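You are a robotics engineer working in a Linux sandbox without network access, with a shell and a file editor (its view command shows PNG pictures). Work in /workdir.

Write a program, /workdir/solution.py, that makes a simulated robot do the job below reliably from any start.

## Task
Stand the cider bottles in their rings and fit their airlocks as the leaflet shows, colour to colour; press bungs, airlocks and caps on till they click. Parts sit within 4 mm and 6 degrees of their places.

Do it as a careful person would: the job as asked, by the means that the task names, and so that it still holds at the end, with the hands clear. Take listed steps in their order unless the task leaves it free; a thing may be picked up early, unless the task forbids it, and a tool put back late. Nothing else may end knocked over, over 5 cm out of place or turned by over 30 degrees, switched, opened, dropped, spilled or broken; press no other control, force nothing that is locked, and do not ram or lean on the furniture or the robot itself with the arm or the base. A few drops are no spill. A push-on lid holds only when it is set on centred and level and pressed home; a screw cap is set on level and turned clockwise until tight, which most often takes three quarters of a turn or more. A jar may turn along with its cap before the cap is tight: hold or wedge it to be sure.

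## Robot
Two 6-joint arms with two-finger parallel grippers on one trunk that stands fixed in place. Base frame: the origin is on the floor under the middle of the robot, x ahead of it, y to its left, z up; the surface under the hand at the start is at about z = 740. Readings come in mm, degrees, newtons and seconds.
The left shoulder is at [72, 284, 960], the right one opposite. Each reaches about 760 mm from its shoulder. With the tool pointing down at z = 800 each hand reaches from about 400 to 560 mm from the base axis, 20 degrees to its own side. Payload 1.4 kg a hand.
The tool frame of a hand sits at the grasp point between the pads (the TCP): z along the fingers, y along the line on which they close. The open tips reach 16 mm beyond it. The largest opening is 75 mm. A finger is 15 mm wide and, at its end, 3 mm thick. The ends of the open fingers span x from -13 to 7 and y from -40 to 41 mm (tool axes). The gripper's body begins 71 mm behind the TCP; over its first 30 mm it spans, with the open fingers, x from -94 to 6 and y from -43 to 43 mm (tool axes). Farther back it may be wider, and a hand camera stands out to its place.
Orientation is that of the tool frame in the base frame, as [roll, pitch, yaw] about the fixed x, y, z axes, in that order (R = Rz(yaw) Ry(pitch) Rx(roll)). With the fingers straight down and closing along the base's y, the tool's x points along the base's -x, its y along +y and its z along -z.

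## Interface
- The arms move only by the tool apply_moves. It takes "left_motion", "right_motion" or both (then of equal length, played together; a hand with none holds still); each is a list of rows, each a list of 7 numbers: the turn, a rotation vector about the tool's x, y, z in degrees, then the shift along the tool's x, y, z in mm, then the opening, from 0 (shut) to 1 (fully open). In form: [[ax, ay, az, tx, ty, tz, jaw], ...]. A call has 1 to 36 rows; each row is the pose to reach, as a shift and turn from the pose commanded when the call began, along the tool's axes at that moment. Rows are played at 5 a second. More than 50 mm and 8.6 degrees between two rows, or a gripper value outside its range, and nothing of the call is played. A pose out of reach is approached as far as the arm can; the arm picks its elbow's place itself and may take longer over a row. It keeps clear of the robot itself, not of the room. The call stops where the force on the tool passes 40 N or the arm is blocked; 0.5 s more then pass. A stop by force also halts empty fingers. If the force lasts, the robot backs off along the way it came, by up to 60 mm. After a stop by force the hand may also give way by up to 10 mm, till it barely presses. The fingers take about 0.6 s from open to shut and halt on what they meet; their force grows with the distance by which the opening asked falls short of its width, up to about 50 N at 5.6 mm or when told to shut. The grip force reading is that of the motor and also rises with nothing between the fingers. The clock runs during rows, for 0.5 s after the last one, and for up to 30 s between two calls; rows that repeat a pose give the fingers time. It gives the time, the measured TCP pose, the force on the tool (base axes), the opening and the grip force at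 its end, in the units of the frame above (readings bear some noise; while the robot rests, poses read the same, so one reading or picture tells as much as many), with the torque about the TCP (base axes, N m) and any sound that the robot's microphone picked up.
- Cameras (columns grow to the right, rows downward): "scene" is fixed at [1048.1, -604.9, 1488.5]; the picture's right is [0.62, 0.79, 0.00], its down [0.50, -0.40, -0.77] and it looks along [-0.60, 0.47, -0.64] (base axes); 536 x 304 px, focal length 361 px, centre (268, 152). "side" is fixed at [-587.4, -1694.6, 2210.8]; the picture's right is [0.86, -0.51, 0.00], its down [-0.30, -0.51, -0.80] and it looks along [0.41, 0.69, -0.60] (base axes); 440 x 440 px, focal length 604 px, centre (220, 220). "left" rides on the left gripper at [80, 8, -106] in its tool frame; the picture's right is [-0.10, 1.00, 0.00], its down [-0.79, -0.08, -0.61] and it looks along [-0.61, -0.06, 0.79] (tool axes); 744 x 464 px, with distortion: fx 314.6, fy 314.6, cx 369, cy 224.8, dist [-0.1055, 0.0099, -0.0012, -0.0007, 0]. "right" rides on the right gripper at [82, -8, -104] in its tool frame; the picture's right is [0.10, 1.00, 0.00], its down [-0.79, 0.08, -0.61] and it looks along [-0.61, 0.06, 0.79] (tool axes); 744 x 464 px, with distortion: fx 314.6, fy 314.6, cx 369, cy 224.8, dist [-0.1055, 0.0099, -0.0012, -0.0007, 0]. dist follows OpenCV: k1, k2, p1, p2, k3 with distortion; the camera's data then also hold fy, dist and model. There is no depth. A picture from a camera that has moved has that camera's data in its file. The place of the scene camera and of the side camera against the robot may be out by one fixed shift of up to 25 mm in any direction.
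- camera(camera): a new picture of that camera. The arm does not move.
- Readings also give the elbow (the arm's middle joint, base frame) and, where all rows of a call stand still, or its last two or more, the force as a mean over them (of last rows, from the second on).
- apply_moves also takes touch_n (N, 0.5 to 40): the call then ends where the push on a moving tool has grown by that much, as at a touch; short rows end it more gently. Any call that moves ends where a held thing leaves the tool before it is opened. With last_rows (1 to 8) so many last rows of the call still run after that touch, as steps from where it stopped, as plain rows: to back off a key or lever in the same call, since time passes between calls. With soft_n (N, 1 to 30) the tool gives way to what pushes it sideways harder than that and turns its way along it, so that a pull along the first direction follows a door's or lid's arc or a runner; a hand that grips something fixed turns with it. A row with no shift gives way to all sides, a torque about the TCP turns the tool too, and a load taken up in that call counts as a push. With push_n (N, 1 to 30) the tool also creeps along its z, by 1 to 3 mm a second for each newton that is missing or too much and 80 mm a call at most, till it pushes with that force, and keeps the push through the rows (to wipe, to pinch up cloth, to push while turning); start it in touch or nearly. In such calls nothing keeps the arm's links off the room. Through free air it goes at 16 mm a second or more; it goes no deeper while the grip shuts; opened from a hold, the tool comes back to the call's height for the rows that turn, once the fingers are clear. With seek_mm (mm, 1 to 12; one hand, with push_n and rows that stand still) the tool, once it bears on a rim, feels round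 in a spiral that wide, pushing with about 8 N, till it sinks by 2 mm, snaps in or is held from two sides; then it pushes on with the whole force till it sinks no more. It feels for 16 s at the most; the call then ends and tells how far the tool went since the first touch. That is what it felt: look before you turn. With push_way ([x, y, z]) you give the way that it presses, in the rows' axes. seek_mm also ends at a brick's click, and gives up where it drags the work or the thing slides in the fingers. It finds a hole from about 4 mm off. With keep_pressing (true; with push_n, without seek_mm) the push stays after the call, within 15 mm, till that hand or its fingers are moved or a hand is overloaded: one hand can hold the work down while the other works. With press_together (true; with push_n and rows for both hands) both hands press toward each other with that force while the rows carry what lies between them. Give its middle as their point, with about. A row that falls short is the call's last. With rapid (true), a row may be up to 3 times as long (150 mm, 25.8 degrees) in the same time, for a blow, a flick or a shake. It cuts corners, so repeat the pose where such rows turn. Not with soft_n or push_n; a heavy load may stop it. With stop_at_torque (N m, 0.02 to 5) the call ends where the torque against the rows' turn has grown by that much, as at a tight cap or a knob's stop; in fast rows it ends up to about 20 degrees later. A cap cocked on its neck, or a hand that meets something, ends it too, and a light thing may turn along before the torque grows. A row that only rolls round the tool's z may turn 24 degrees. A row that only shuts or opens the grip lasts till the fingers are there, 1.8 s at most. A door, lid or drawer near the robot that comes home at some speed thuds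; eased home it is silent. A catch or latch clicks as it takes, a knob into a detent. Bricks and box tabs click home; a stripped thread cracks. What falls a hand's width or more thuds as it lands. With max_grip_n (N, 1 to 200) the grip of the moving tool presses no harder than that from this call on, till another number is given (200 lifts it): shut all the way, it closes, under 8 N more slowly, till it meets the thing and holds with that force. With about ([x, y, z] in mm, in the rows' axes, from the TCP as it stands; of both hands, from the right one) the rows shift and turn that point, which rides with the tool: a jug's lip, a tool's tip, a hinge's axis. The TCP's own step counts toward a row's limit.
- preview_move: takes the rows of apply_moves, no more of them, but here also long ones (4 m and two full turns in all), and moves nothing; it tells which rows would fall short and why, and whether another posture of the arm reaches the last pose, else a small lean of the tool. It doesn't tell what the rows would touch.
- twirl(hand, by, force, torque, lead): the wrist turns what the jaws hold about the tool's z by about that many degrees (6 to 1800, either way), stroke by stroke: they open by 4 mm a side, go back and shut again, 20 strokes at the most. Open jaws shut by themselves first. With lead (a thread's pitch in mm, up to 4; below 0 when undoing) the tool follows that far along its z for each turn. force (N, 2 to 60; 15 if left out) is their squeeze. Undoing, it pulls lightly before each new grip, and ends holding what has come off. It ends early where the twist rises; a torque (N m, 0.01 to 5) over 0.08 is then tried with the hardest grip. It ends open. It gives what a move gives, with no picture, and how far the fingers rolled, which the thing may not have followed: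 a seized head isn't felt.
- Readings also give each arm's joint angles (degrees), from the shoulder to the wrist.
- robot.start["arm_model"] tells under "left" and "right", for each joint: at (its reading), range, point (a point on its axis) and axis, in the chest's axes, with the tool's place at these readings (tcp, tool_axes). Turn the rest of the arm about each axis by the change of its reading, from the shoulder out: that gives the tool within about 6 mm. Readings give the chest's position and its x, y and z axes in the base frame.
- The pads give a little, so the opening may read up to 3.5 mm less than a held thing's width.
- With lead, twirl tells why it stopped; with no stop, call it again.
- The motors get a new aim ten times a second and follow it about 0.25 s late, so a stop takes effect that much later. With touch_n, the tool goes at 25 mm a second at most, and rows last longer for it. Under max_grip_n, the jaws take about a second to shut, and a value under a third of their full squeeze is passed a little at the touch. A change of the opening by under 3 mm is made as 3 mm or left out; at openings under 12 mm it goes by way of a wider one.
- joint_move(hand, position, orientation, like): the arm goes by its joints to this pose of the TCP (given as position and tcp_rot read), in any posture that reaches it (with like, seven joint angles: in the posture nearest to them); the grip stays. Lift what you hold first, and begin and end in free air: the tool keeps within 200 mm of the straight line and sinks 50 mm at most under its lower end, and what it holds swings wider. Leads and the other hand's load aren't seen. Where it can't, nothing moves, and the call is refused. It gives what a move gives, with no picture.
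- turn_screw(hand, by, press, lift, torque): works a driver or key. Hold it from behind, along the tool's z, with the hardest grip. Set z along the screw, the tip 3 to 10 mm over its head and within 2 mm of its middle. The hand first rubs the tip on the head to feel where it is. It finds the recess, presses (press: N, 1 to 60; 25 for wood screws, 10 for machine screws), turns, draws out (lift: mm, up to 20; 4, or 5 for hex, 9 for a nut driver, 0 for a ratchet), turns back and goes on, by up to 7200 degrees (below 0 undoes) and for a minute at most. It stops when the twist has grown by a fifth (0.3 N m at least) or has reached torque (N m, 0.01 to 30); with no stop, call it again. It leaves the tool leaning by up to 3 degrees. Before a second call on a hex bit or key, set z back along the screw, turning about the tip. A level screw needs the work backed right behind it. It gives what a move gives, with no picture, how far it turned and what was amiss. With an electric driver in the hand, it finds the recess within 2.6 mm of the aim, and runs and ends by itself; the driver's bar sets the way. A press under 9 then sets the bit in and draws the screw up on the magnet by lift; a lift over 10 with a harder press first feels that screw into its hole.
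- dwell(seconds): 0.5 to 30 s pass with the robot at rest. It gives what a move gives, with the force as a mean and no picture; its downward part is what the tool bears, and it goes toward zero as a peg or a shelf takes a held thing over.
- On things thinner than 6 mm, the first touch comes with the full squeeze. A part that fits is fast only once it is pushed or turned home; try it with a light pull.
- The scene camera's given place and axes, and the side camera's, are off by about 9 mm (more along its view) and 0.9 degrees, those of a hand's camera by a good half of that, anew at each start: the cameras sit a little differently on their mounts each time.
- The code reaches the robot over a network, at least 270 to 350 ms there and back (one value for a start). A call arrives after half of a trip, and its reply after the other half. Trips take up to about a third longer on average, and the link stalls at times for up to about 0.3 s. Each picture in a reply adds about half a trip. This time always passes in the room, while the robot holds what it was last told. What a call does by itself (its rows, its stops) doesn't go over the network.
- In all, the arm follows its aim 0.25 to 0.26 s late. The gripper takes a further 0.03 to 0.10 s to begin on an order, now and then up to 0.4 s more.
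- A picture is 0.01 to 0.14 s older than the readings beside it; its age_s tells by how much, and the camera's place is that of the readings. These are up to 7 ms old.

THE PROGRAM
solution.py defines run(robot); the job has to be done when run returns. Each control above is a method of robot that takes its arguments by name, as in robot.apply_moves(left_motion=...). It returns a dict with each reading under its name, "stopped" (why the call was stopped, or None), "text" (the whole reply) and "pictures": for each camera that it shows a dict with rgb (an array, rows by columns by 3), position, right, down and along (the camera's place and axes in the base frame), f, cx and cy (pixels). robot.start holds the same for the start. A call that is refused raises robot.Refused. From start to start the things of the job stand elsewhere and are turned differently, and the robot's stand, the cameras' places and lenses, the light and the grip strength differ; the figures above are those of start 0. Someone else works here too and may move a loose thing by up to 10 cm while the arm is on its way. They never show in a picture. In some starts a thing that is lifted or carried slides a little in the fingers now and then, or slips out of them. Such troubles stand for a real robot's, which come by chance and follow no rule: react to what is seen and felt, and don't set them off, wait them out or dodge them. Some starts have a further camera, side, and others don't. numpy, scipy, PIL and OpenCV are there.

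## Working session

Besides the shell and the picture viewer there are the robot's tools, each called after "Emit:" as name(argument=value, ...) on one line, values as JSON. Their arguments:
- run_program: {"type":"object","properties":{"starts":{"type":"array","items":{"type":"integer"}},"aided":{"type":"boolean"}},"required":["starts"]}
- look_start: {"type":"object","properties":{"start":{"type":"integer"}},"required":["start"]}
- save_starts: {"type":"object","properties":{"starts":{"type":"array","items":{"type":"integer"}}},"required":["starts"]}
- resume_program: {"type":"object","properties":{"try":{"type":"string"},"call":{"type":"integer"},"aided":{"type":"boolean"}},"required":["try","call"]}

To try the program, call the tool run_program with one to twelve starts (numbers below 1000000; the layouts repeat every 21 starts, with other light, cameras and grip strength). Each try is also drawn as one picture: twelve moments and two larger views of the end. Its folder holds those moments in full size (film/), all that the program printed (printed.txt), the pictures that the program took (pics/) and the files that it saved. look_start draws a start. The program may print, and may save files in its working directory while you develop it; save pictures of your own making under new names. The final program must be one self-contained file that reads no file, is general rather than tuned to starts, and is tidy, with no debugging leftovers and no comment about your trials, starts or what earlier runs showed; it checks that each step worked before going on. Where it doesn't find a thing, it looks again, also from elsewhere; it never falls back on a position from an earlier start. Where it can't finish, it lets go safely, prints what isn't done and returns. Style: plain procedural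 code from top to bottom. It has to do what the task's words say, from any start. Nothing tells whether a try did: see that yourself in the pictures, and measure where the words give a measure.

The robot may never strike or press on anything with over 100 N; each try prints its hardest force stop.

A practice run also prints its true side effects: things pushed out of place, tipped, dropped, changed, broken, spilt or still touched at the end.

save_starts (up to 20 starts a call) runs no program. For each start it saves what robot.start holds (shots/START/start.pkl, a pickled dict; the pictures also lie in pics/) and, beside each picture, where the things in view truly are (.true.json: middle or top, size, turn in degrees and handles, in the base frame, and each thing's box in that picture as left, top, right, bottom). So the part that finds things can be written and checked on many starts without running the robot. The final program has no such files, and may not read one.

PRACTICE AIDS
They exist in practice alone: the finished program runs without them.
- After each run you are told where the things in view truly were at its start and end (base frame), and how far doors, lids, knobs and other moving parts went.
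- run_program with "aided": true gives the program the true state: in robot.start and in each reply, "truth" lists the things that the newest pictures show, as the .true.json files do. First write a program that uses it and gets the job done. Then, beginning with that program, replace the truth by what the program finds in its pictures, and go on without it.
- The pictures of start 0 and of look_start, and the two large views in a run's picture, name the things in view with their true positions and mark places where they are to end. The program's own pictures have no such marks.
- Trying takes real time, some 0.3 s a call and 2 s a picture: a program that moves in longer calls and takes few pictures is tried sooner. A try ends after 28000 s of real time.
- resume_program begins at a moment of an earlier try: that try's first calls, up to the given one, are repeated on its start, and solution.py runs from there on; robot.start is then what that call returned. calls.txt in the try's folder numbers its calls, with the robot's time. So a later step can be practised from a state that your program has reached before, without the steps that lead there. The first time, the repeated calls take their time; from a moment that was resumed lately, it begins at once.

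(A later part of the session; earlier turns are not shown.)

View /workdir/view/s0_scene.png

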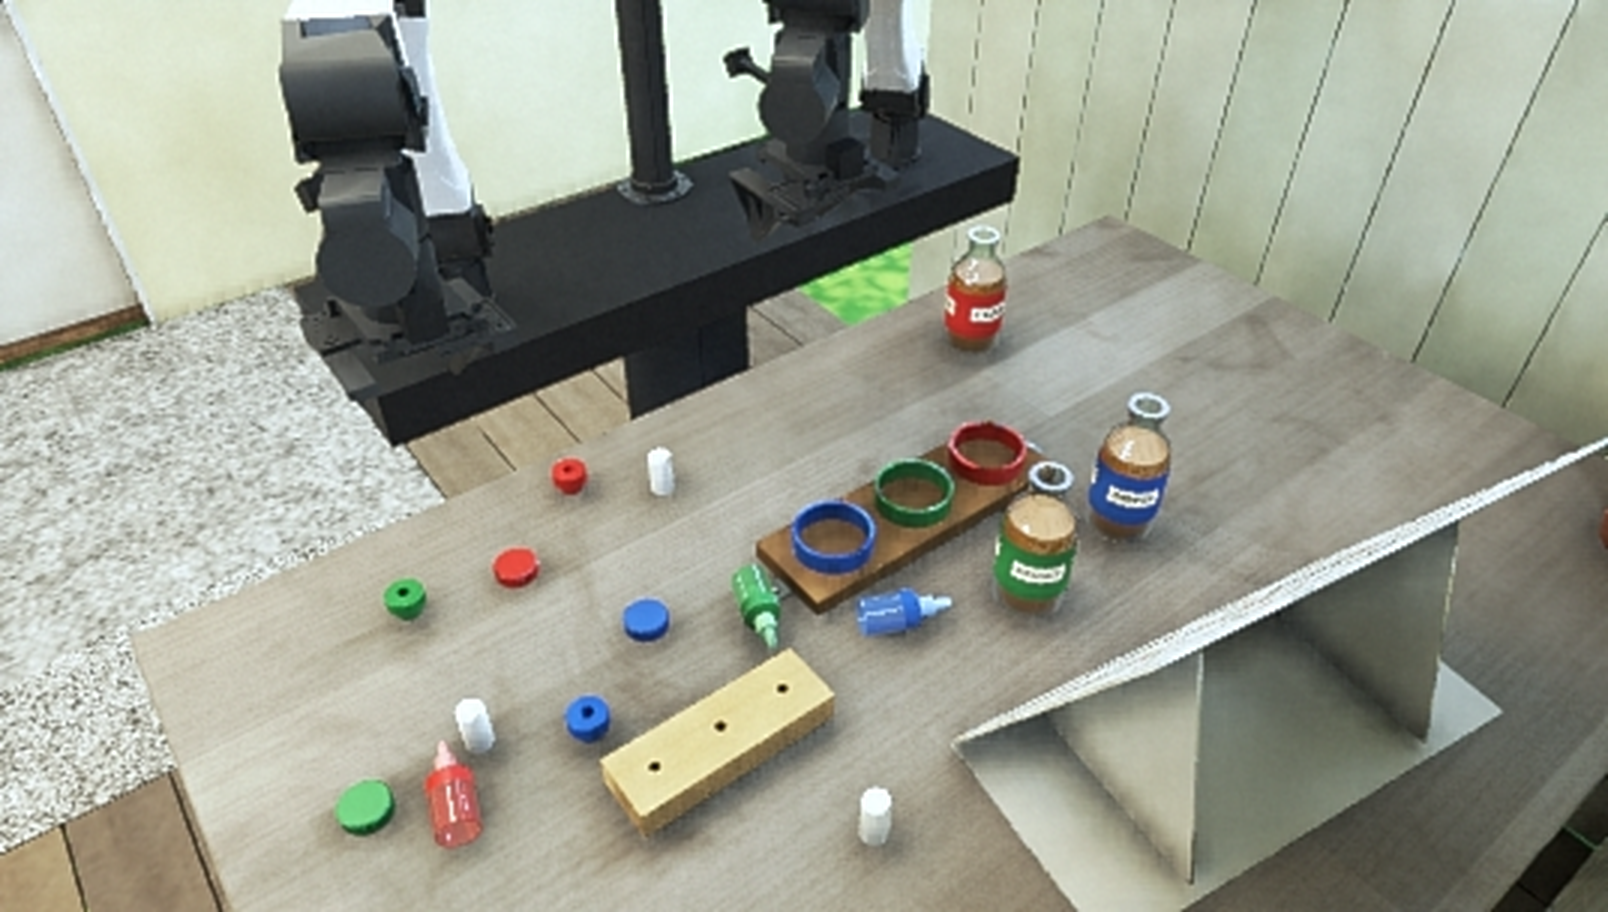

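View /workdir/view/s0_right.png

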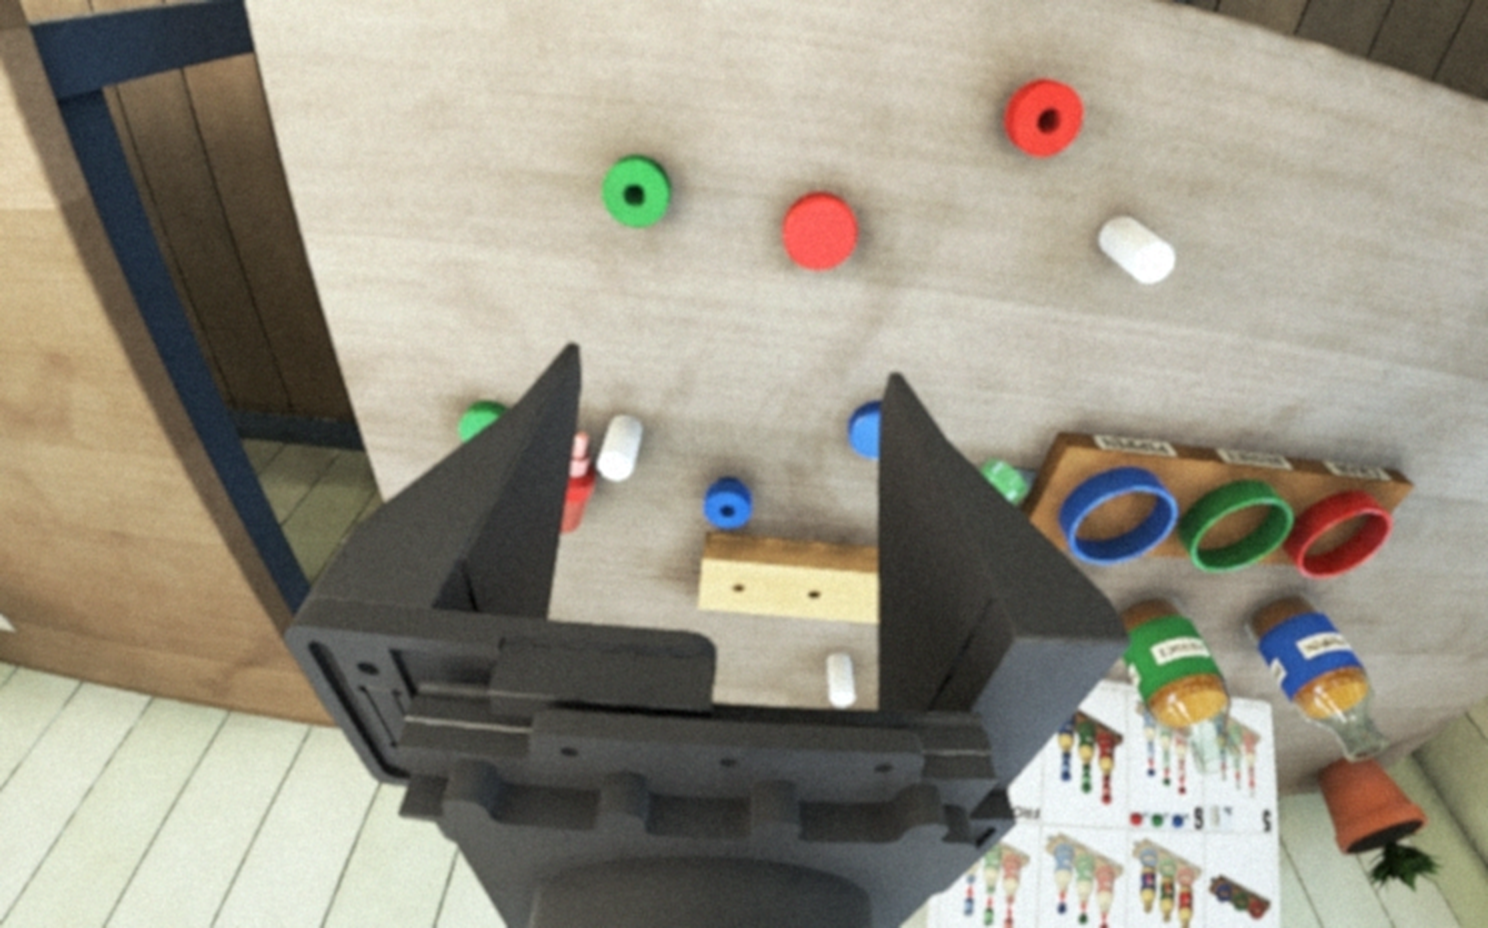

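View /workdir/view/s0_side.png

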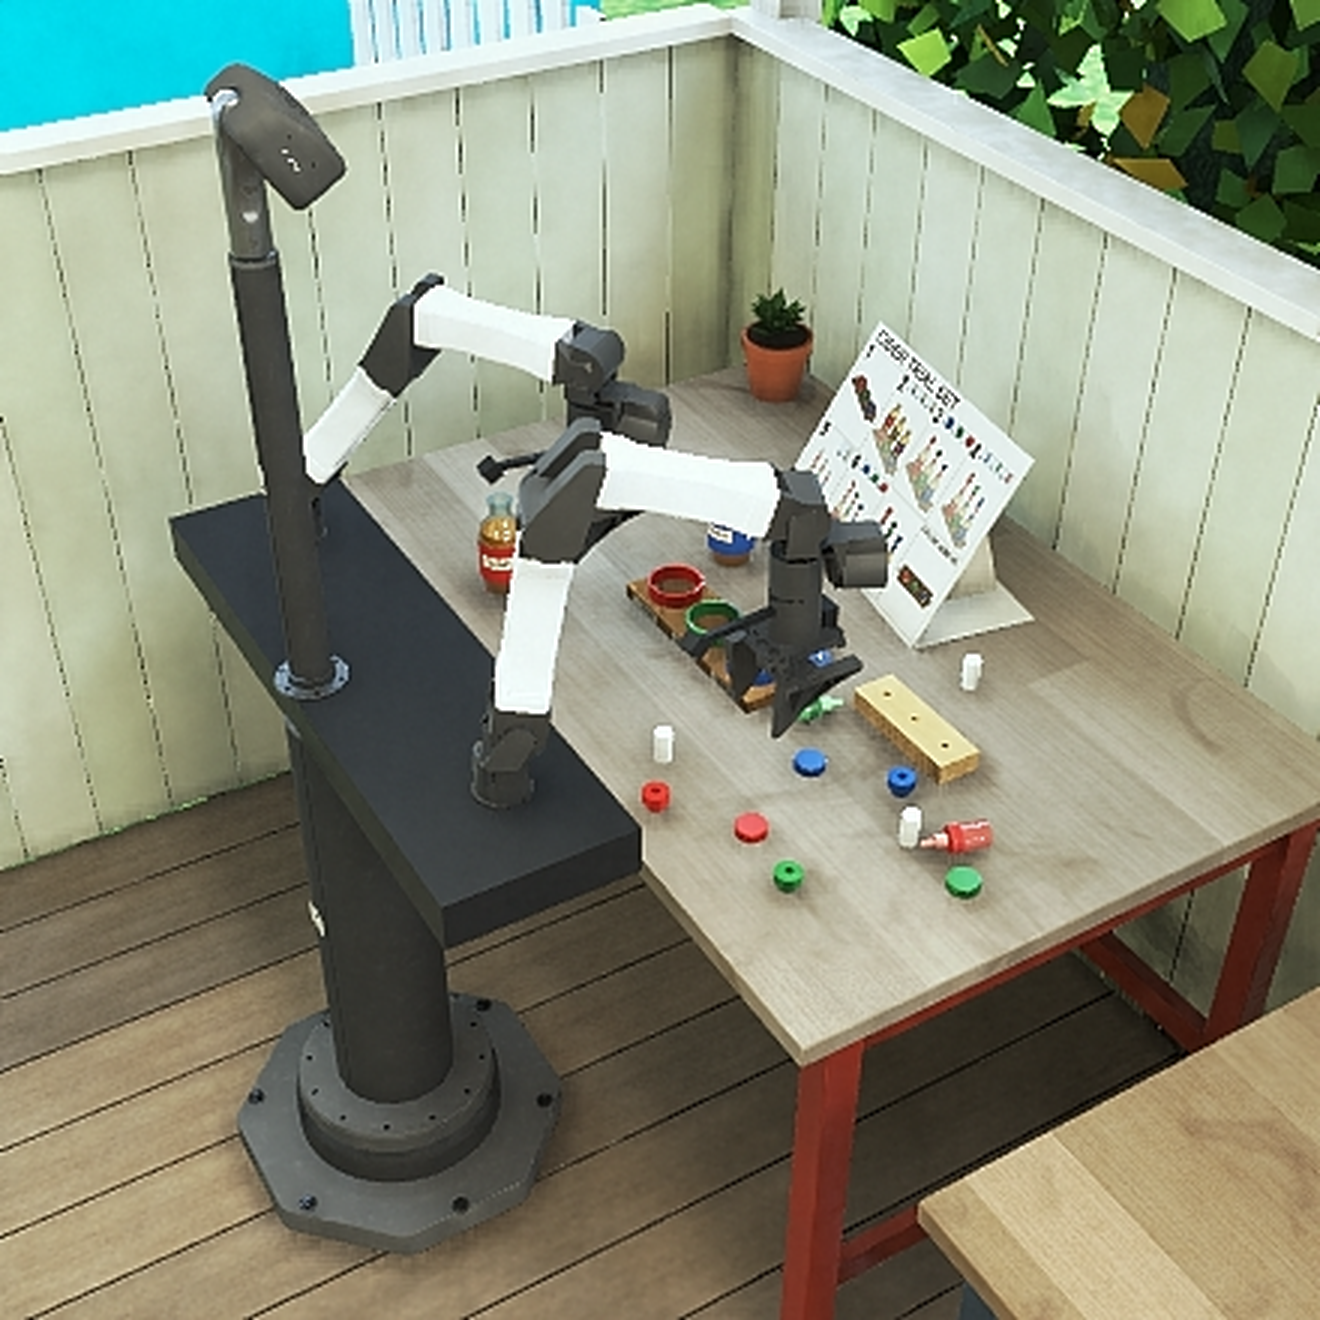

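```bash
cd /workdir; cat > util.py <<'E'
import pickle, json, glob, numpy as np
def load(i): return pickle.load(open(f'/workdir/shots/{i}/start.pkl','rb'))
def truth(i):
    out={}
    for f in glob.glob(f'/workdir/shots/{i}/pics/*.true.json'):
        for t in json.load(open(f))['things']:
            out[(t['name'],tuple(t['centre']))]=t
    return sorted(out.values(),key=lambda t:t['name'])
E
python3 -c "
from util import *
for i in range(0,40):
    T=truth(i)
    print(i,len(T))
    if i<23: print('   ','; '.join(f\"{t['name'].replace('airlock ','al ').replace('trial ','')} {t['centre'][0]:.0f},{t['centre'][1]:.0f}\"+(f\" y{t['yaw']:.0f} t{t['tilt']}\" if t['tilt'] or 'rack' in t['name'] else '') for t in T))
print(set((t['name'],tuple(t['size']),t['tilt'],t['centre'][2]) for i in range(40) for t in truth(i)))
"
python3 -c "
from util import *
from PIL import Image, ImageDraw
for k in range(2):
  W=Image.new('RGB',(536*3,304*4))
  for j in range(12):
    i=k*12+j
    im=Image.fromarray(load(i)['pictures']['scene']['rgb']); ImageDraw.Draw(im).text((5,5),str(i),fill='yellow'); W.paste(im,(536*(j%3),304*(j//3)))
  W.save(f'view/scenes{k}.png')
"
```

```text
0 16
    al float 316,-224; al float 488,-501; al float 739,-301; al rack 610,-350 y-90 t0; blue airlock 599,-146 y-10 t90; blue al cap 463,-331; blue bung 532,-426; blue bottle 628,107; green airlock 522,-249 y-110 t90; green al cap 495,-595; green bung 321,-492; green bottle 641,-34; red airlock 524,-539 y75 t91; red al cap 336,-394; red bung 262,-297; red bottle 316,210
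1 15
    al float 385,109; al float 437,-283; al float 503,-267; blue airlock 339,-335 y-46 t90; blue al cap 672,-54; blue bung 694,-278; blue bottle 666,365; green airlock 400,-365 y130 t90; green al cap 285,-328; green bung 728,-132; green bottle 633,67; red airlock 452,-200 y-46 t90; red al cap 372,-11; red bung 576,-28; red bottle 383,270
2 15
    al float 710,194; al float 415,122; al float 585,269; blue airlock 409,203 y-126 t91; blue al cap 645,331; blue bung 489,-104; blue bottle 375,572; green airlock 638,-220 y-63 t90; green al cap 320,140; green bung 443,-168; green bottle 315,297; red airlock 635,155 y-158 t90; red al cap 327,11; red bung 609,-137; red bottle 652,566
3 15
    al float 376,-337; al float 379,189; al float 368,-383; blue airlock 707,-170 y-88 t90; blue al cap 666,-63; blue bung 369,-33; blue bottle 440,383; green airlock 637,56 y70 t90; green al cap 314,-169; green bung 625,-393; green bottle 598,430; red airlock 475,-441 y-128 t90; red al cap 547,-342; red bung 713,-319; red bottle 318,293
4 15
    al float 726,338; al float 488,293; al float 388,488; blue airlock 488,600 y126 t71; blue al cap 484,545; blue bung 418,106; blue bottle 74,649; green airlock 520,426 y73 t90; green al cap 508,204; green bung 542,524; green bottle -4,742; red airlock 415,274 y-98 t90; red al cap 762,189; red bung 565,44; red bottle 329,678
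5 16
    al float 536,342; al float 721,-133; al float 300,118; al rack 560,-50 y-90 t0; blue airlock 639,232 y22 t90; blue al cap 271,-152; blue bung 324,-59; blue bottle 439,491; green airlock 531,110 y-131 t90; green al cap 413,-134; green bung 500,-180; green bottle 555,433; red airlock 620,-95 y9 t90; red al cap 559,-305; red bung 735,-84; red bottle 421,658
6 16
    al float 599,64; al float 691,-13; al float 610,-109; al rack 598,-297 y-90 t0; blue airlock 689,-285 y-83 t90; blue al cap 299,-242; blue bung 442,-347; blue bottle 698,323; green airlock 502,-369 y85 t90; green al cap 460,-497; green bung 556,-467; green bottle 401,257; red airlock 652,-178 y-95 t90; red al cap 518,-227; red bung 452,-256; red bottle 300,390
7 16
    al float 604,-92; al float 556,168; al float 474,174; al rack 547,46 y-86 t0; blue airlock 642,153 y104 t90; blue al cap 580,283; blue bung 688,-75; blue bottle 586,613; green airlock 612,-4 y-33 t90; green al cap 341,30; green bung 543,-220; green bottle 430,594; red airlock 432,13 y-82 t90; red al cap 628,-162; red bung 401,-42; red bottle 254,376
8 15
    al float 365,-272; al float 689,47; al float 488,-81; blue airlock 504,-159 y-33 t90; blue al cap 637,-328; blue bung 703,-166; blue bottle 405,333; green airlock 685,-281 y-129 t90; green al cap 413,-38; green bung 670,-42; green bottle 353,196; red airlock 659,167 y130 t90; red al cap 385,-124; red bung 570,-301; red bottle 348,626
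9 16
    al float 593,228; al float 595,-16; al float 710,-34; al rack 610,-200 y-90 t0; blue airlock 426,-196 y-142 t90; blue al cap 282,-67; blue bung 678,39; blue bottle 365,156; green airlock 552,-303 y151 t90; green al cap 359,38; green bung 683,-269; green bottle 421,272; red airlock 469,-431 y-168 t90; red al cap 434,-288; red bung 542,-431; red bottle 308,357
10 15
    al float 332,320; al float 273,175; al float 583,215; blue airlock 526,173 y-76 t90; blue al cap 474,-177; blue bung 366,-181; blue bottle 623,442; green airlock 557,361 y-39 t90; green al cap 249,-48; green bung 629,162; green bottle 521,682; red airlock 629,103 y-27 t90; red al cap 356,122; red bung 652,-16; red bottle 333,676
11 15
    al float 456,-482; al float 342,-225; al float 320,-400; blue airlock 367,-424 y-100 t90; blue al cap 676,-194; blue bung 539,-268; blue bottle 681,137; green airlock 619,-227 y-5 t90; green al cap 509,-557; green bung 566,-329; green bottle 604,411; red airlock 483,-361 y-176 t90; red al cap 451,-229; red bung 754,-285; red bottle 500,321
12 16
    al float 717,-146; al float 294,-199; al float 463,-109; al rack 589,-213 y-89 t0; blue airlock 621,68 y118 t90; blue al cap 387,-125; blue bung 487,-367; blue bottle 342,282; green airlock 726,-391 y14 t90; green al cap 627,-37; green bung 764,-349; green bottle 366,151; red airlock 570,-104 y-97 t90; red al cap 445,-227; red bung 544,-436; red bottle 574,340
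13 15
    al float 707,-4; al float 593,29; al float 541,-466; blue airlock 703,-186 y23 t90; blue al cap 324,-2; blue bung 491,-293; blue bottle 653,155; green airlock 689,-276 y-145 t90; green al cap 389,-361; green bung 458,-161; green bottle 745,402; red airlock 461,-353 y8 t90; red al cap 393,-135; red bung 312,-196; red bottle 390,376
14 16
    al float 358,218; al float 605,234; al float 438,-203; al rack 610,0 y-90 t0; blue airlock 298,134 y-143 t92; blue al cap 681,290; blue bung 445,-88; blue bottle 604,587; green airlock 473,3 y82 t90; green al cap 387,12; green bung 529,-97; green bottle 354,387; red airlock 684,112 y-55 t90; red al cap 298,132; red bung 683,-26; red bottle 368,550
15 16
    al float 710,-216; al float 437,-245; al float 697,-117; al rack 610,-350 y-90 t0; blue airlock 415,-548 y32 t91; blue al cap 379,-92; blue bung 418,-416; blue bottle 624,81; green airlock 536,-448 y6 t90; green al cap 492,-462; green bung 652,-175; green bottle 644,-39; red airlock 590,-154 y-4 t90; red al cap 329,-166; red bung 720,-417; red bottle 386,257
16 16
    al float 692,-71; al float 597,-316; al float 394,-209; al rack 610,-100 y-90 t0; blue airlock 660,163 y-173 t90; blue al cap 617,250; blue bung 321,-114; blue bottle 588,497; green airlock 645,349 y-103 t90; green al cap 649,93; green bung 495,-140; green bottle 447,700; red airlock 374,156 y-14 t90; red al cap 355,200; red bung 550,-241; red bottle 442,427
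17 16
    al float 589,341; al float 657,234; al float 611,180; al rack 610,0 y-90 t0; blue airlock 470,-45 y46 t91; blue al cap 676,171; blue bung 471,-232; blue bottle 533,605; green airlock 390,129 y32 t90; green al cap 275,57; green bung 704,79; green bottle 341,416; red airlock 652,-193 y-106 t90; red al cap 553,-139; red bung 371,-103; red bottle 336,601
18 16
    al float 664,-67; al float 518,-112; al float 276,-287; al rack 610,-200 y-90 t0; blue airlock 428,-434 y-48 t90; blue al cap 378,-227; blue bung 630,-332; blue bottle 390,160; green airlock 587,106 y-54 t90; green al cap 589,-9; green bung 464,-206; green bottle 539,309; red airlock 515,-422 y-15 t90; red al cap 748,-91; red bung 569,-361; red bottle 401,384
19 16
    al float 498,-273; al float 566,-27; al float 677,190; al rack 650,-4 y-91 t0; blue airlock 424,-222 y-141 t90; blue al cap 383,95; blue bung 388,-103; blue bottle 404,318; green airlock 721,-47 y86 t90; green al cap 513,52; green bung 658,-212; green bottle 624,633; red airlock 344,147 y-27 t90; red al cap 602,209; red bung 536,-145; red bottle 348,501
20 16
    al float 706,-69; al float 637,36; al float 279,-333; al rack 613,-329 y-86 t0; blue airlock 374,-353 y130 t92; blue al cap 350,70; blue bung 490,-554; blue bottle 616,133; green airlock 447,-449 y19 t90; green al cap 367,-346; green bung 681,-489; green bottle 364,179; red airlock 568,-406 y13 t90; red al cap 309,-57; red bung 635,-102; red bottle 477,330
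21 16
    al float 316,-224; al float 488,-501; al float 739,-301; al rack 610,-350 y-90 t0; blue airlock 599,-146 y-10 t90; blue al cap 463,-331; blue bung 532,-426; blue bottle 628,107; green airlock 522,-249 y-110 t90; green al cap 495,-595; green bung 321,-492; green bottle 641,-34; red airlock 524,-539 y75 t91; red al cap 336,-394; red bung 262,-297; red bottle 316,210
22 15
    al float 385,109; al float 437,-283; al float 503,-267; blue airlock 339,-335 y-46 t90; blue al cap 672,-54; blue bung 694,-278; blue bottle 666,365; green airlock 400,-365 y130 t90; green al cap 285,-328; green bung 728,-132; green bottle 633,67; red airlock 452,-200 y-46 t90; red al cap 372,-11; red bung 576,-28; red bottle 383,270
23 16
24 16
25 15
26 15
27 16
28 15
29 16
30 15
31 16
32 16
33 15
34 16
35 16
36 16
37 16
38 16
39 16
{('blue airlock', (34.0, 34.0, 82.0), 90, 757.0), ('green airlock', (34.0, 34.0, 82.0), 90, 757.0), ('green airlock cap', (40.0, 40.0, 14.0), 0, 747.0), ('green trial bottle', (66.0, 66.0, 145.0), 0, 812.0), ('blue airlock', (34.0, 34.0, 82.0), 91, 757.0), ('green bung', (34.0, 34.0, 26.0), 0, 753.0), ('red airlock', (34.0, 34.0, 82.0), 90, 757.0), ('airlock rack', (180.0, 60.0, 30.0), 0, 755.0), ('red airlock cap', (40.0, 40.0, 14.0), 0, 747.0), ('red airlock', (34.0, 34.0, 82.0), 91, 757.0), ('blue airlock', (34.0, 34.0, 82.0), 92, 771.0), ('airlock float', (22.0, 22.0, 44.0), 0, 762.0), ('blue bung', (34.0, 34.0, 26.0), 0, 753.0), ('red trial bottle', (66.0, 66.0, 145.0), 0, 812.0), ('blue airlock cap', (40.0, 40.0, 14.0), 0, 747.0), ('blue airlock', (34.0, 34.0, 82.0), 71, 758.0), ('blue trial bottle', (66.0, 66.0, 145.0), 0, 812.0), ('red bung', (34.0, 34.0, 26.0), 0, 753.0)}
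```

View /workdir/view/scenes0.png

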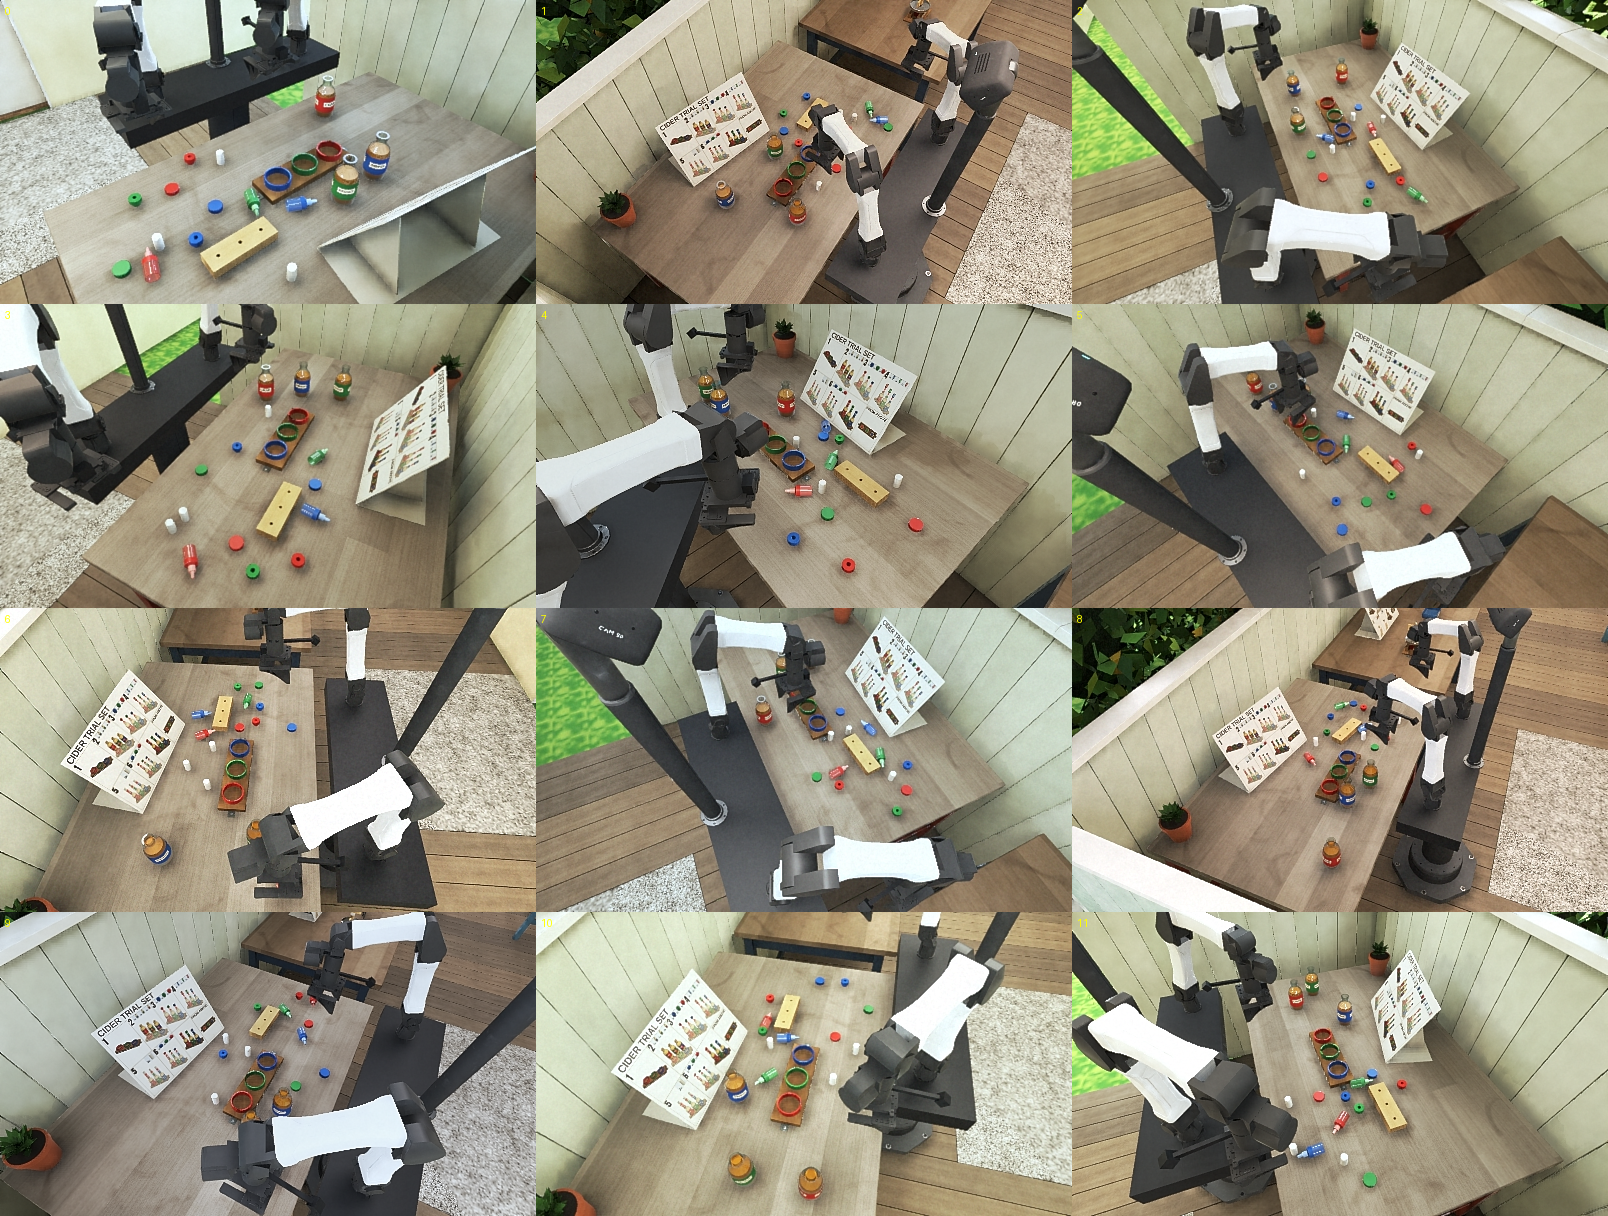

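View /workdir/view/scenes1.png

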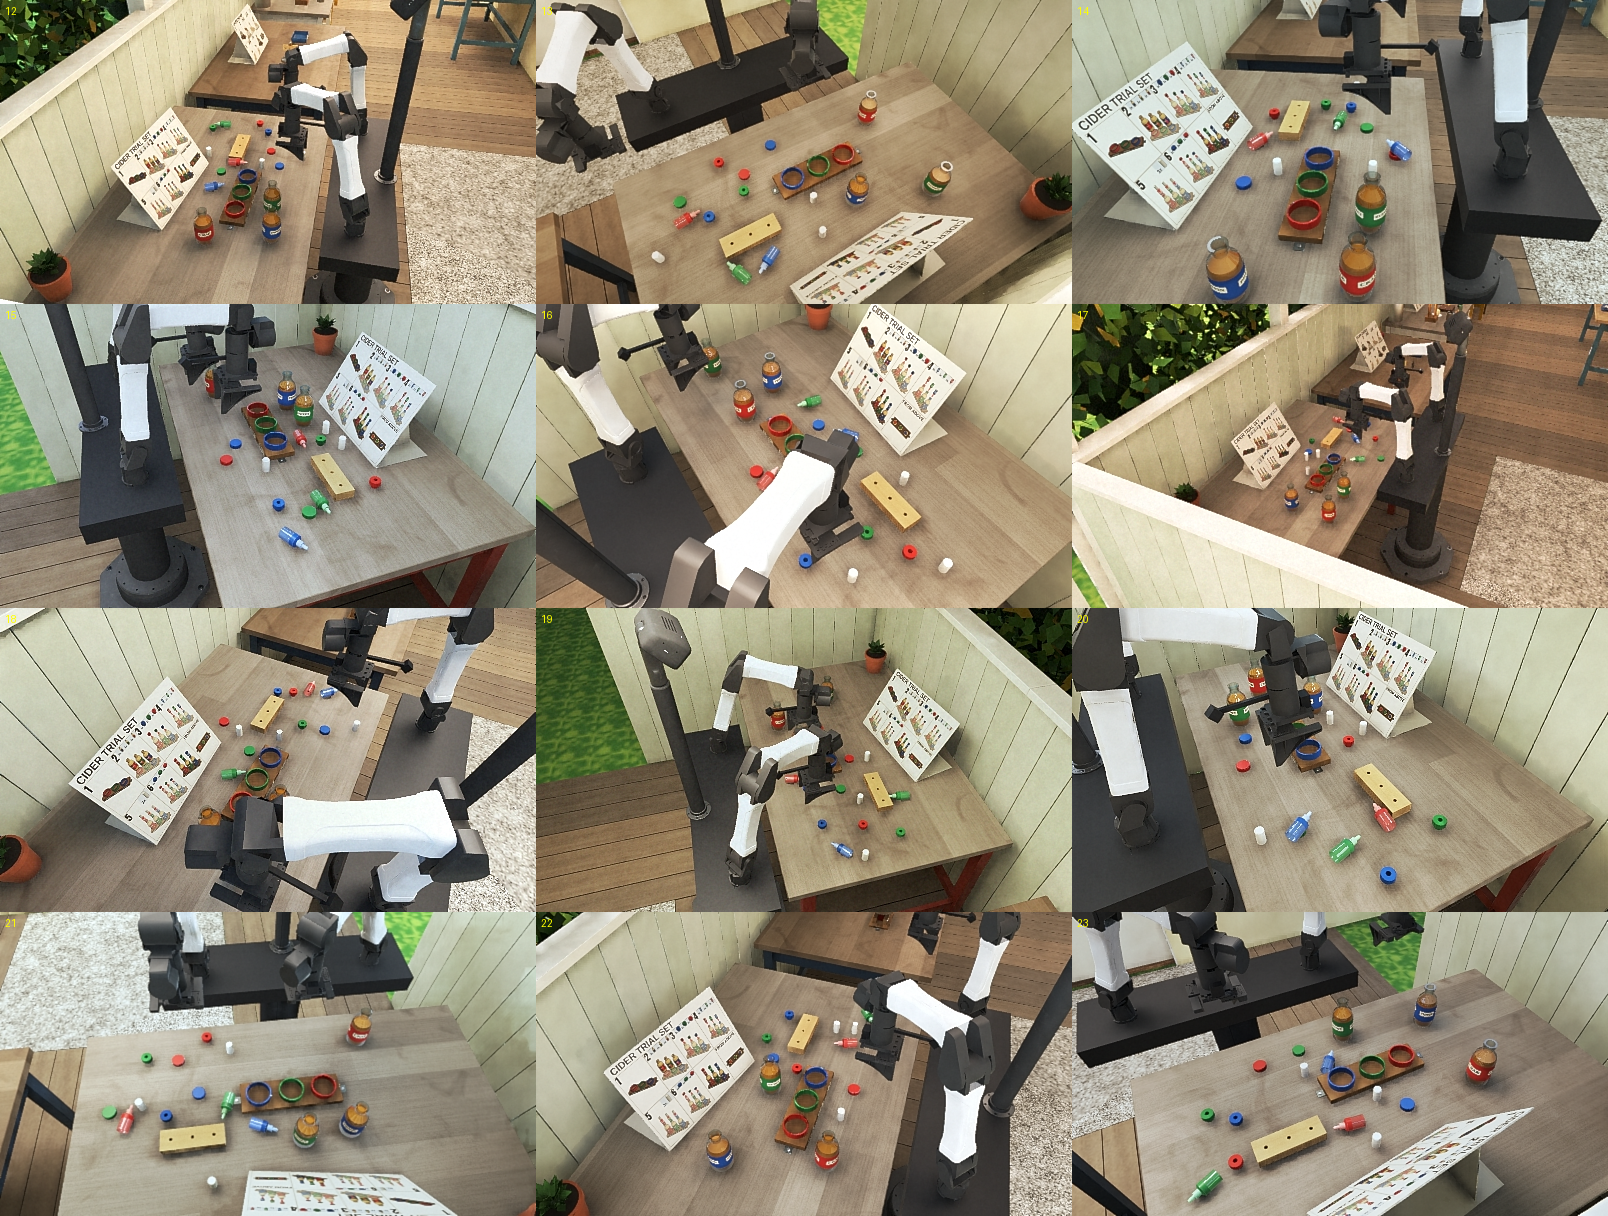

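```bash
cd /workdir; cat > solution.py <<'E'
import numpy as np, time
from scipy.spatial.transform import Rotation as Ro
from PIL import Image
def run(robot):
    print([a for a in dir(robot) if not a.startswith('_')])
    s=robot.start
    print(s.keys())
    if 'truth' in s: print(s['truth'])
    def rot(pitch,yaw):
        R=Ro.from_euler('z',yaw,degrees=True)*Ro.from_euler('y',-pitch,degrees=True)*Ro.from_matrix(np.diag([-1.,1,-1]))
        return R.as_euler('xyz',degrees=True).tolist()
    r=robot.apply_moves(left_motion=[[0,0,0,0,0,-20,1]])
    print(r['text'],list(r['pictures']),r.keys())
    r=robot.preview_move(left_motion=[[0,0,0,-600,0,-20,1]])
    print(r)
    for k,(p,pi,ya) in enumerate([([600,-40,1000],20,0),([680,-40,1020],20,0),([700,60,1000],15,0),([700,-120,1000],15,0),([700,0,1080],20,0)]):
        try:
            r=robot.joint_move(hand='left',position=p,orientation=rot(pi,ya))
            print(r['text'])
            r=robot.camera(camera='left')
            print(r['text'],r.keys())
        except robot.Refused as e: print('refused',e)
    r=robot.camera(camera='side')
E
```

```text
(no output)
```

Emit:
run_program(starts=[0], aided=true)

```text
start 0: the program ran to its end; ended at 4 s after 8 calls; force stops 0; side effects: none; picture: runs/003_start0/film.png
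truly, at the start (base frame, mm): red trial bottle middle [316.0, 210.0, 812.0], turned -42.0 degrees; airlock float middle [316.0, -224.0, 762.0], turned 169.0 degrees; green trial bottle middle [641.0, -34.0, 812.0], turned 47.0 degrees; airlock float middle [488.0, -501.0, 762.0], turned 174.0 degrees; blue trial bottle middle [628.0, 107.0, 812.0], turned 46.0 degrees; airlock float middle [739.0, -301.0, 762.0], turned -62.0 degrees; red bung middle [262.0, -297.0, 753.0], turned -41.0 degrees; red airlock middle [524.0, -539.0, 757.0], turned 75.0 degrees; red airlock cap middle [336.0, -394.0, 747.0], turned -163.0 degrees; green bung middle [321.0, -492.0, 753.0], turned -78.0 degrees; green airlock middle [522.0, -249.0, 757.0], turned -110.0 degrees; green airlock cap middle [495.0, -595.0, 747.0], turned 54.0 degrees; blue bung middle [532.0, -426.0, 753.0], turned -126.0 degrees; blue airlock middle [599.0, -146.0, 757.0], turned -10.0 degrees; blue airlock cap middle [463.0, -331.0, 747.0], turned 29.0 degrees; airlock rack middle [610.0, -350.0, 755.0], turned -90.0 degrees
truly, at the end (base frame, mm): red trial bottle middle [316.0, 210.0, 812.0], turned -42.0 degrees; airlock float middle [316.0, -224.0, 762.0], turned 169.0 degrees; green trial bottle middle [641.0, -34.0, 812.0], turned 47.0 degrees; airlock float middle [488.0, -501.0, 762.0], turned 174.0 degrees; blue trial bottle middle [628.0, 107.0, 812.0], turned 46.0 degrees; airlock float middle [739.0, -301.0, 762.0], turned -62.0 degrees; red bung middle [262.0, -297.0, 753.0], turned -41.0 degrees; red airlock middle [524.0, -539.0, 757.0], turned 75.0 degrees; red airlock cap middle [336.0, -394.0, 747.0], turned -163.0 degrees; green bung middle [321.0, -492.0, 753.0], turned -78.0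 degrees; green airlock middle [522.0, -249.0, 757.0], turned -110.0 degrees; green airlock cap middle [495.0, -595.0, 747.0], turned 54.0 degrees; blue bung middle [532.0, -426.0, 753.0], turned -126.0 degrees; blue airlock middle [599.0, -146.0, 757.0], turned -10.0 degrees; blue airlock cap middle [463.0, -331.0, 747.0], turned 29.0 degrees; airlock rack middle [610.0, -350.0, 755.0], turned -90.0 degrees
 812.0], 'size': [66.0, 66.0, 145.0], 'yaw': -42.0, 'tilt': 0, 'foot_top_z': [740.0, 885.0]}, {'name': 'airlock float', 'centre': [316.0, -224.0, 762.0], 'size': [22.0, 22.0, 44.0], 'yaw': 169.0, 'tilt': 0, 'foot_top_z': [740.0, 784.0]}, {'name': 'green trial bottle', 'centre': [641.0, -34.0, 812.0], 'size': [66.0, 66.0, 145.0], 'yaw': 47.0, 'tilt': 0, 'foot_top_z': [740.0, 885.0]}, {'name': 'airlock float', 'centre': [488.0, -501.0, 762.0], 'size': [22.0, 22.0, 44.0], 'yaw': 174.0, 'tilt': 0, 'foot_top_z': [740.0, 784.0]}, {'name': 'blue trial bottle', 'centre': [628.0, 107.0, 812.0], 'size': [66.0, 66.0, 145.0], 'yaw': 46.0, 'tilt': 0, 'foot_top_z': [740.0, 885.0]}, {'name': 'airlock float', 'centre': [739.0, -301.0, 762.0], 'size': [22.0, 22.0, 44.0], 'yaw': -62.0, 'tilt': 0, 'foot_top_z': [740.0, 784.0]}, {'name': 'red bung', 'centre': [262.0, -297.0, 753.0], 'size': [34.0, 34.0, 26.0], 'yaw': -41.0, 'tilt': 0, 'foot_top_z': [740.0, 766.0]}, {'name': 'red airlock', 'centre': [524.0, -539.0, 757.0], 'size': [34.0, 34.0, 82.0], 'yaw': 75.0, 'tilt': 91, 'foot_top_z': [732.0, 781.0]}, {'name': 'red airlock cap', 'centre': [336.0, -394.0, 747.0], 'size': [40.0, 40.0, 14.0], 'yaw': -163.0, 'tilt': 0, 'foot_top_z': [740.0, 754.0]}, {'name': 'green bung', 'centre': [321.0, -492.0, 753.0], 'size': [34.0, 34.0, 26.0], 'yaw': -78.0, 'tilt': 0, 'foot_top_z': [740.0, 766.0]},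 {'name': 'green airlock', 'centre': [522.0, -249.0, 757.0], 'size': [34.0, 34.0, 82.0], 'yaw': -110.0, 'tilt': 90, 'foot_top_z': [733.0, 780.0]}, {'name': 'green airlock cap', 'centre': [495.0, -595.0, 747.0], 'size': [40.0, 40.0, 14.0], 'yaw': 54.0, 'tilt': 0, 'foot_top_z': [740.0, 754.0]}, {'name': 'blue bung', 'centre': [532.0, -426.0, 753.0], 'size': [34.0, 34.0, 26.0], 'yaw': -126.0, 'tilt': 0, 'foot_top_z': [740.0, 766.0]}, {'name': 'blue airlock', 'centre': [599.0, -146.0, 757.0], 'size': [34.0, 34.0, 82.0], 'yaw': -10.0, 'tilt': 90, 'foot_top_z': [740.0, 774.0]}, {'name': 'blue airlock cap', 'centre': [463.0, -331.0, 747.0], 'size': [40.0, 40.0, 14.0], 'yaw': 29.0, 'tilt': 0, 'foot_top_z': [740.0, 754.0]}, {'name': 'airlock rack', 'centre': [610.0, -350.0, 755.0], 'size': [180.0, 60.0, 30.0], 'yaw': -90.0, 'tilt': 0, 'foot_top_z': [740.0, 770.0]}], 'pictures': {}}
refused it found no way there; nothing moved
refused it found no way there; nothing moved
refused it found no way there; nothing moved
refused it found no way there; nothing moved
refused it found no way there; nothing moved
```

```bash
cd /workdir; ls -R runs/003_start0; cut -c1-1500 runs/003_start0/printed.txt; cat runs/003_start0/calls.txt
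```

```text
runs/003_start0:
calls.txt
film
film.png
pics
printed.txt
solution.py

runs/003_start0/film:
00_0s.png
01_0s.png
02_0s.png
03_0s.png
04_0s.png
05_0s.png
06_4s.png
07_4s.png
08_4s.png
09_4s.png
10_4s.png
11_4s.png

runs/003_start0/pics:
000_left.json
000_left.png
000_right.json
000_right.png
000_scene.json
000_scene.png
000_side.json
000_side.png
008_side.json
008_side.png
['Refused', 'start']
dict_keys(['stopped', 'text', 't', 'left_position', 'left_tcp_rot', 'left_contact_force', 'left_ft_torque', 'left_gripper_width', 'left_finger_force', 'left_joint angles', 'left_elbow', 'right_position', 'right_tcp_rot', 'right_contact_force', 'right_ft_torque', 'right_gripper_width', 'right_finger_force', 'right_joint angles', 'right_elbow', 'chest position', 'chest axes', 'truth', 'pictures', 'arm_model'])
[{'name': 'red trial bottle', 'centre': [316.0, 210.0, 812.0], 'size': [66.0, 66.0, 145.0], 'yaw': -42.0, 'tilt': 0, 'foot_top_z': [740.0, 885.0]}, {'name': 'airlock float', 'centre': [316.0, -224.0, 762.0], 'size': [22.0, 22.0, 44.0], 'yaw': 169.0, 'tilt': 0, 'foot_top_z': [740.0, 784.0]}, {'name': 'green trial bottle', 'centre': [641.0, -34.0, 812.0], 'size': [66.0, 66.0, 145.0], 'yaw': 47.0, 'tilt': 0, 'foot_top_z': [740.0, 885.0]}, {'name': 'airlock float', 'centre': [488.0, -501.0, 762.0], 'size': [22.0, 22.0, 44.0], 'yaw': 174.0, 'tilt': 0, 'foot_top_z': [740.0, 784.0]}, {'name': 'blue trial bottle', 'centre': [628.0, 107.0, 812.0], 'size': [66.0, 66.0, 145.0], 'yaw': 46.0, 'tilt': 0, 'foot_top_z': [740.0, 885.0]}, {'name': 'airlock float', 'centre': [739.0, -301.0, 762.0], 'size': [22.0, 22.0, 44.0], 'yaw': -62.0, 'tilt': 0, 'foot_top_z': [740.0, 784.0]}, {'name': 'red bung', 'centre': [262.0, -297.0, 753.0], 'size': [34.0, 34.0, 26.0], 'yaw': -41.0, 'tilt':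 0, 'foot_top_z': [740.0, 766.0]}, {'name': 'red airlock', 'centre': [524.0, -539.0, 757.0], 'size': [34.0, 34.0, 82.0], 'yaw': 75.0, 'tilt': 91, 'foot_top_z': [732.0, 781.0]}, {'name': 'red airlock cap', 'centre': [336.0, -394.0, 747.0], 'size': [40.0, 40.0, 14.0], 'yaw': -163.0, 'tilt': 0, 'foot_top_z': [740.0, 754.0]}, {'name': 'green bung', 'centre': [321.0, -492.0, 753.0], 'size': [34.0, 34.0, 26.0], 'yaw': -78.0, 'tilt': 0, 'foot_top_z': [740.0, 766.0]}, {'name': 'green airlock', 'centre': [522.0, -249.0, 757.
t: 0.9
left_position: [271.2, -42.7, 983.9]
left_tcp_rot: [-179.3, 0.5, 179.9]
left_contact_force: [-2.9, 4.1, -2.0]
left_ft_torque: [-0.07, -0.04, 0.04]
left_gripper_width: 75.0
left_finger_force: 0.0
left_joint angles: [53.3, 36.5, 0.0, 55.3, 87.4, 90.0, 53.2]
left_elbow: [165.9, 158.0, 1171.9]
left hand out of reach, approached as far as the arm can: row 1 (row 1: joint 4 at its end (1 is at the shoulder); short by 7.0 mm and 0.0 degrees)
right_position: [307.9, -434.7, 971.5]
right_tcp_rot: [-179.8, 0.0, 179.7]
right_contact_force: [-0.5, -0.3, -0.3]
right_ft_torque: [-0.02, -0.01, 0.03]
right_gripper_width: 75.0
right_finger_force: 0.0
right_joint angles: [-24.7, 10.6, 0.0, 94.9, 74.3, 90.2, -24.4]
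right_elbow: [122.2, -329.0, 1219.1]
left joints allow a turn about the tool's z of: [0.0, -60.0]
chest position: [0.1, 0.1, 960.0]
chest axes: [[1.0, 0.0, 0.0], [0.0, 1.0, 0.0], [0.0, 0.0, 1.0]] [] dict_keys(['stopped', 'text', 't', 'left_position', 'left_tcp_rot', 'left_contact_force', 'left_ft_torque', 'left_gripper_width', 'left_finger_force', 'left_joint angles', 'left_elbow', 'left hand out of reach, approached as far as the arm can', 'right_position', 'right_tcp_rot', 'right_contact_force', 'right_ft_torque', 'right_gripper_width', 'right_finger_force', 'right_joint angles', 'right_elbow', "left joints allow a turn about the tool's z of", 'chest position', 'chest axes', 'truth', 'pictures'])
{'stopped': None, 'text': 'left hand would fall short: row 1 (row 1: joint 4 at its end (1 is at the shoulder); short by 590.0 mm and 0.0 degrees; no clear posture reaches the last pose from here)', 'left hand would fall short': 'row 1 (row 1: joint 4 at its end (1 is at the shoulder); short by 590.0 mm and 0.0 degrees; no clear posture reaches the last pose from here)', 'truth': [{'name': 'red trial bottle', 'centre': [316.0, 210.0, 812.0], 'size': [66.0, 66.0, 145.0], 'yaw': -42.0, 'tilt': 0, 'foot_top_z': [740.0, 885.0]}, {'name': 'airlock float', 'centre': [316.0, -224.0, 762.0], 'size': [22.0, 22.0, 44.0], 'yaw': 169.0, 'tilt': 0, 'foot_top_z': [740.0, 784.0]}, {'name': 'green trial bottle', 'centre': [641.0, -34.0, 812.0], 'size': [66.0, 66.0, 145.0], 'yaw': 47.0, 'tilt': 0, 'foot_top_z': [740.0, 885.0]}, {'name': 'airlock float', 'centre': [488.0, -501.0, 762.0], 'size': [22.0, 22.0, 44.0], 'yaw': 174.0, 'tilt': 0, 'foot_top_z': [740.0, 784.0]}, {'name': 'blue trial bottle', 'centre': [628.0, 107.0, 812.0], 'size': [66.0, 66.0, 145.0], 'yaw': 46.0, 'tilt': 0, 'foot_top_z':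 [740.0, 885.0]}, {'name': 'airlock float', 'centre': [739.0, -301.0, 762.0], 'size': [22.0, 22.0, 44.0], 'yaw': -62.0, 'tilt': 0, 'foot_top_z': [740.0, 784.0]}, {'name': 'red bung', 'centre': [262.0, -297.0, 753.0], 'size': [34.0, 34.0, 26.0], 'yaw': -41.0, 'tilt': 0, 'foot_top_z': [740.0, 766.0]}, {'name': 'red airlock', 'centre': [524.0, -539.0, 757.0], 'size': [34.0, 34.0, 82.0], 'yaw': 75.0, 'til
refused it found no way there; nothing moved
refused it found no way there; nothing moved
refused it found no way there; nothing moved
refused it found no way there; nothing moved
refused it found no way there; nothing moved
1 0.9 s apply_moves
2 1.2 s preview_move
3 3.5 s camera
```

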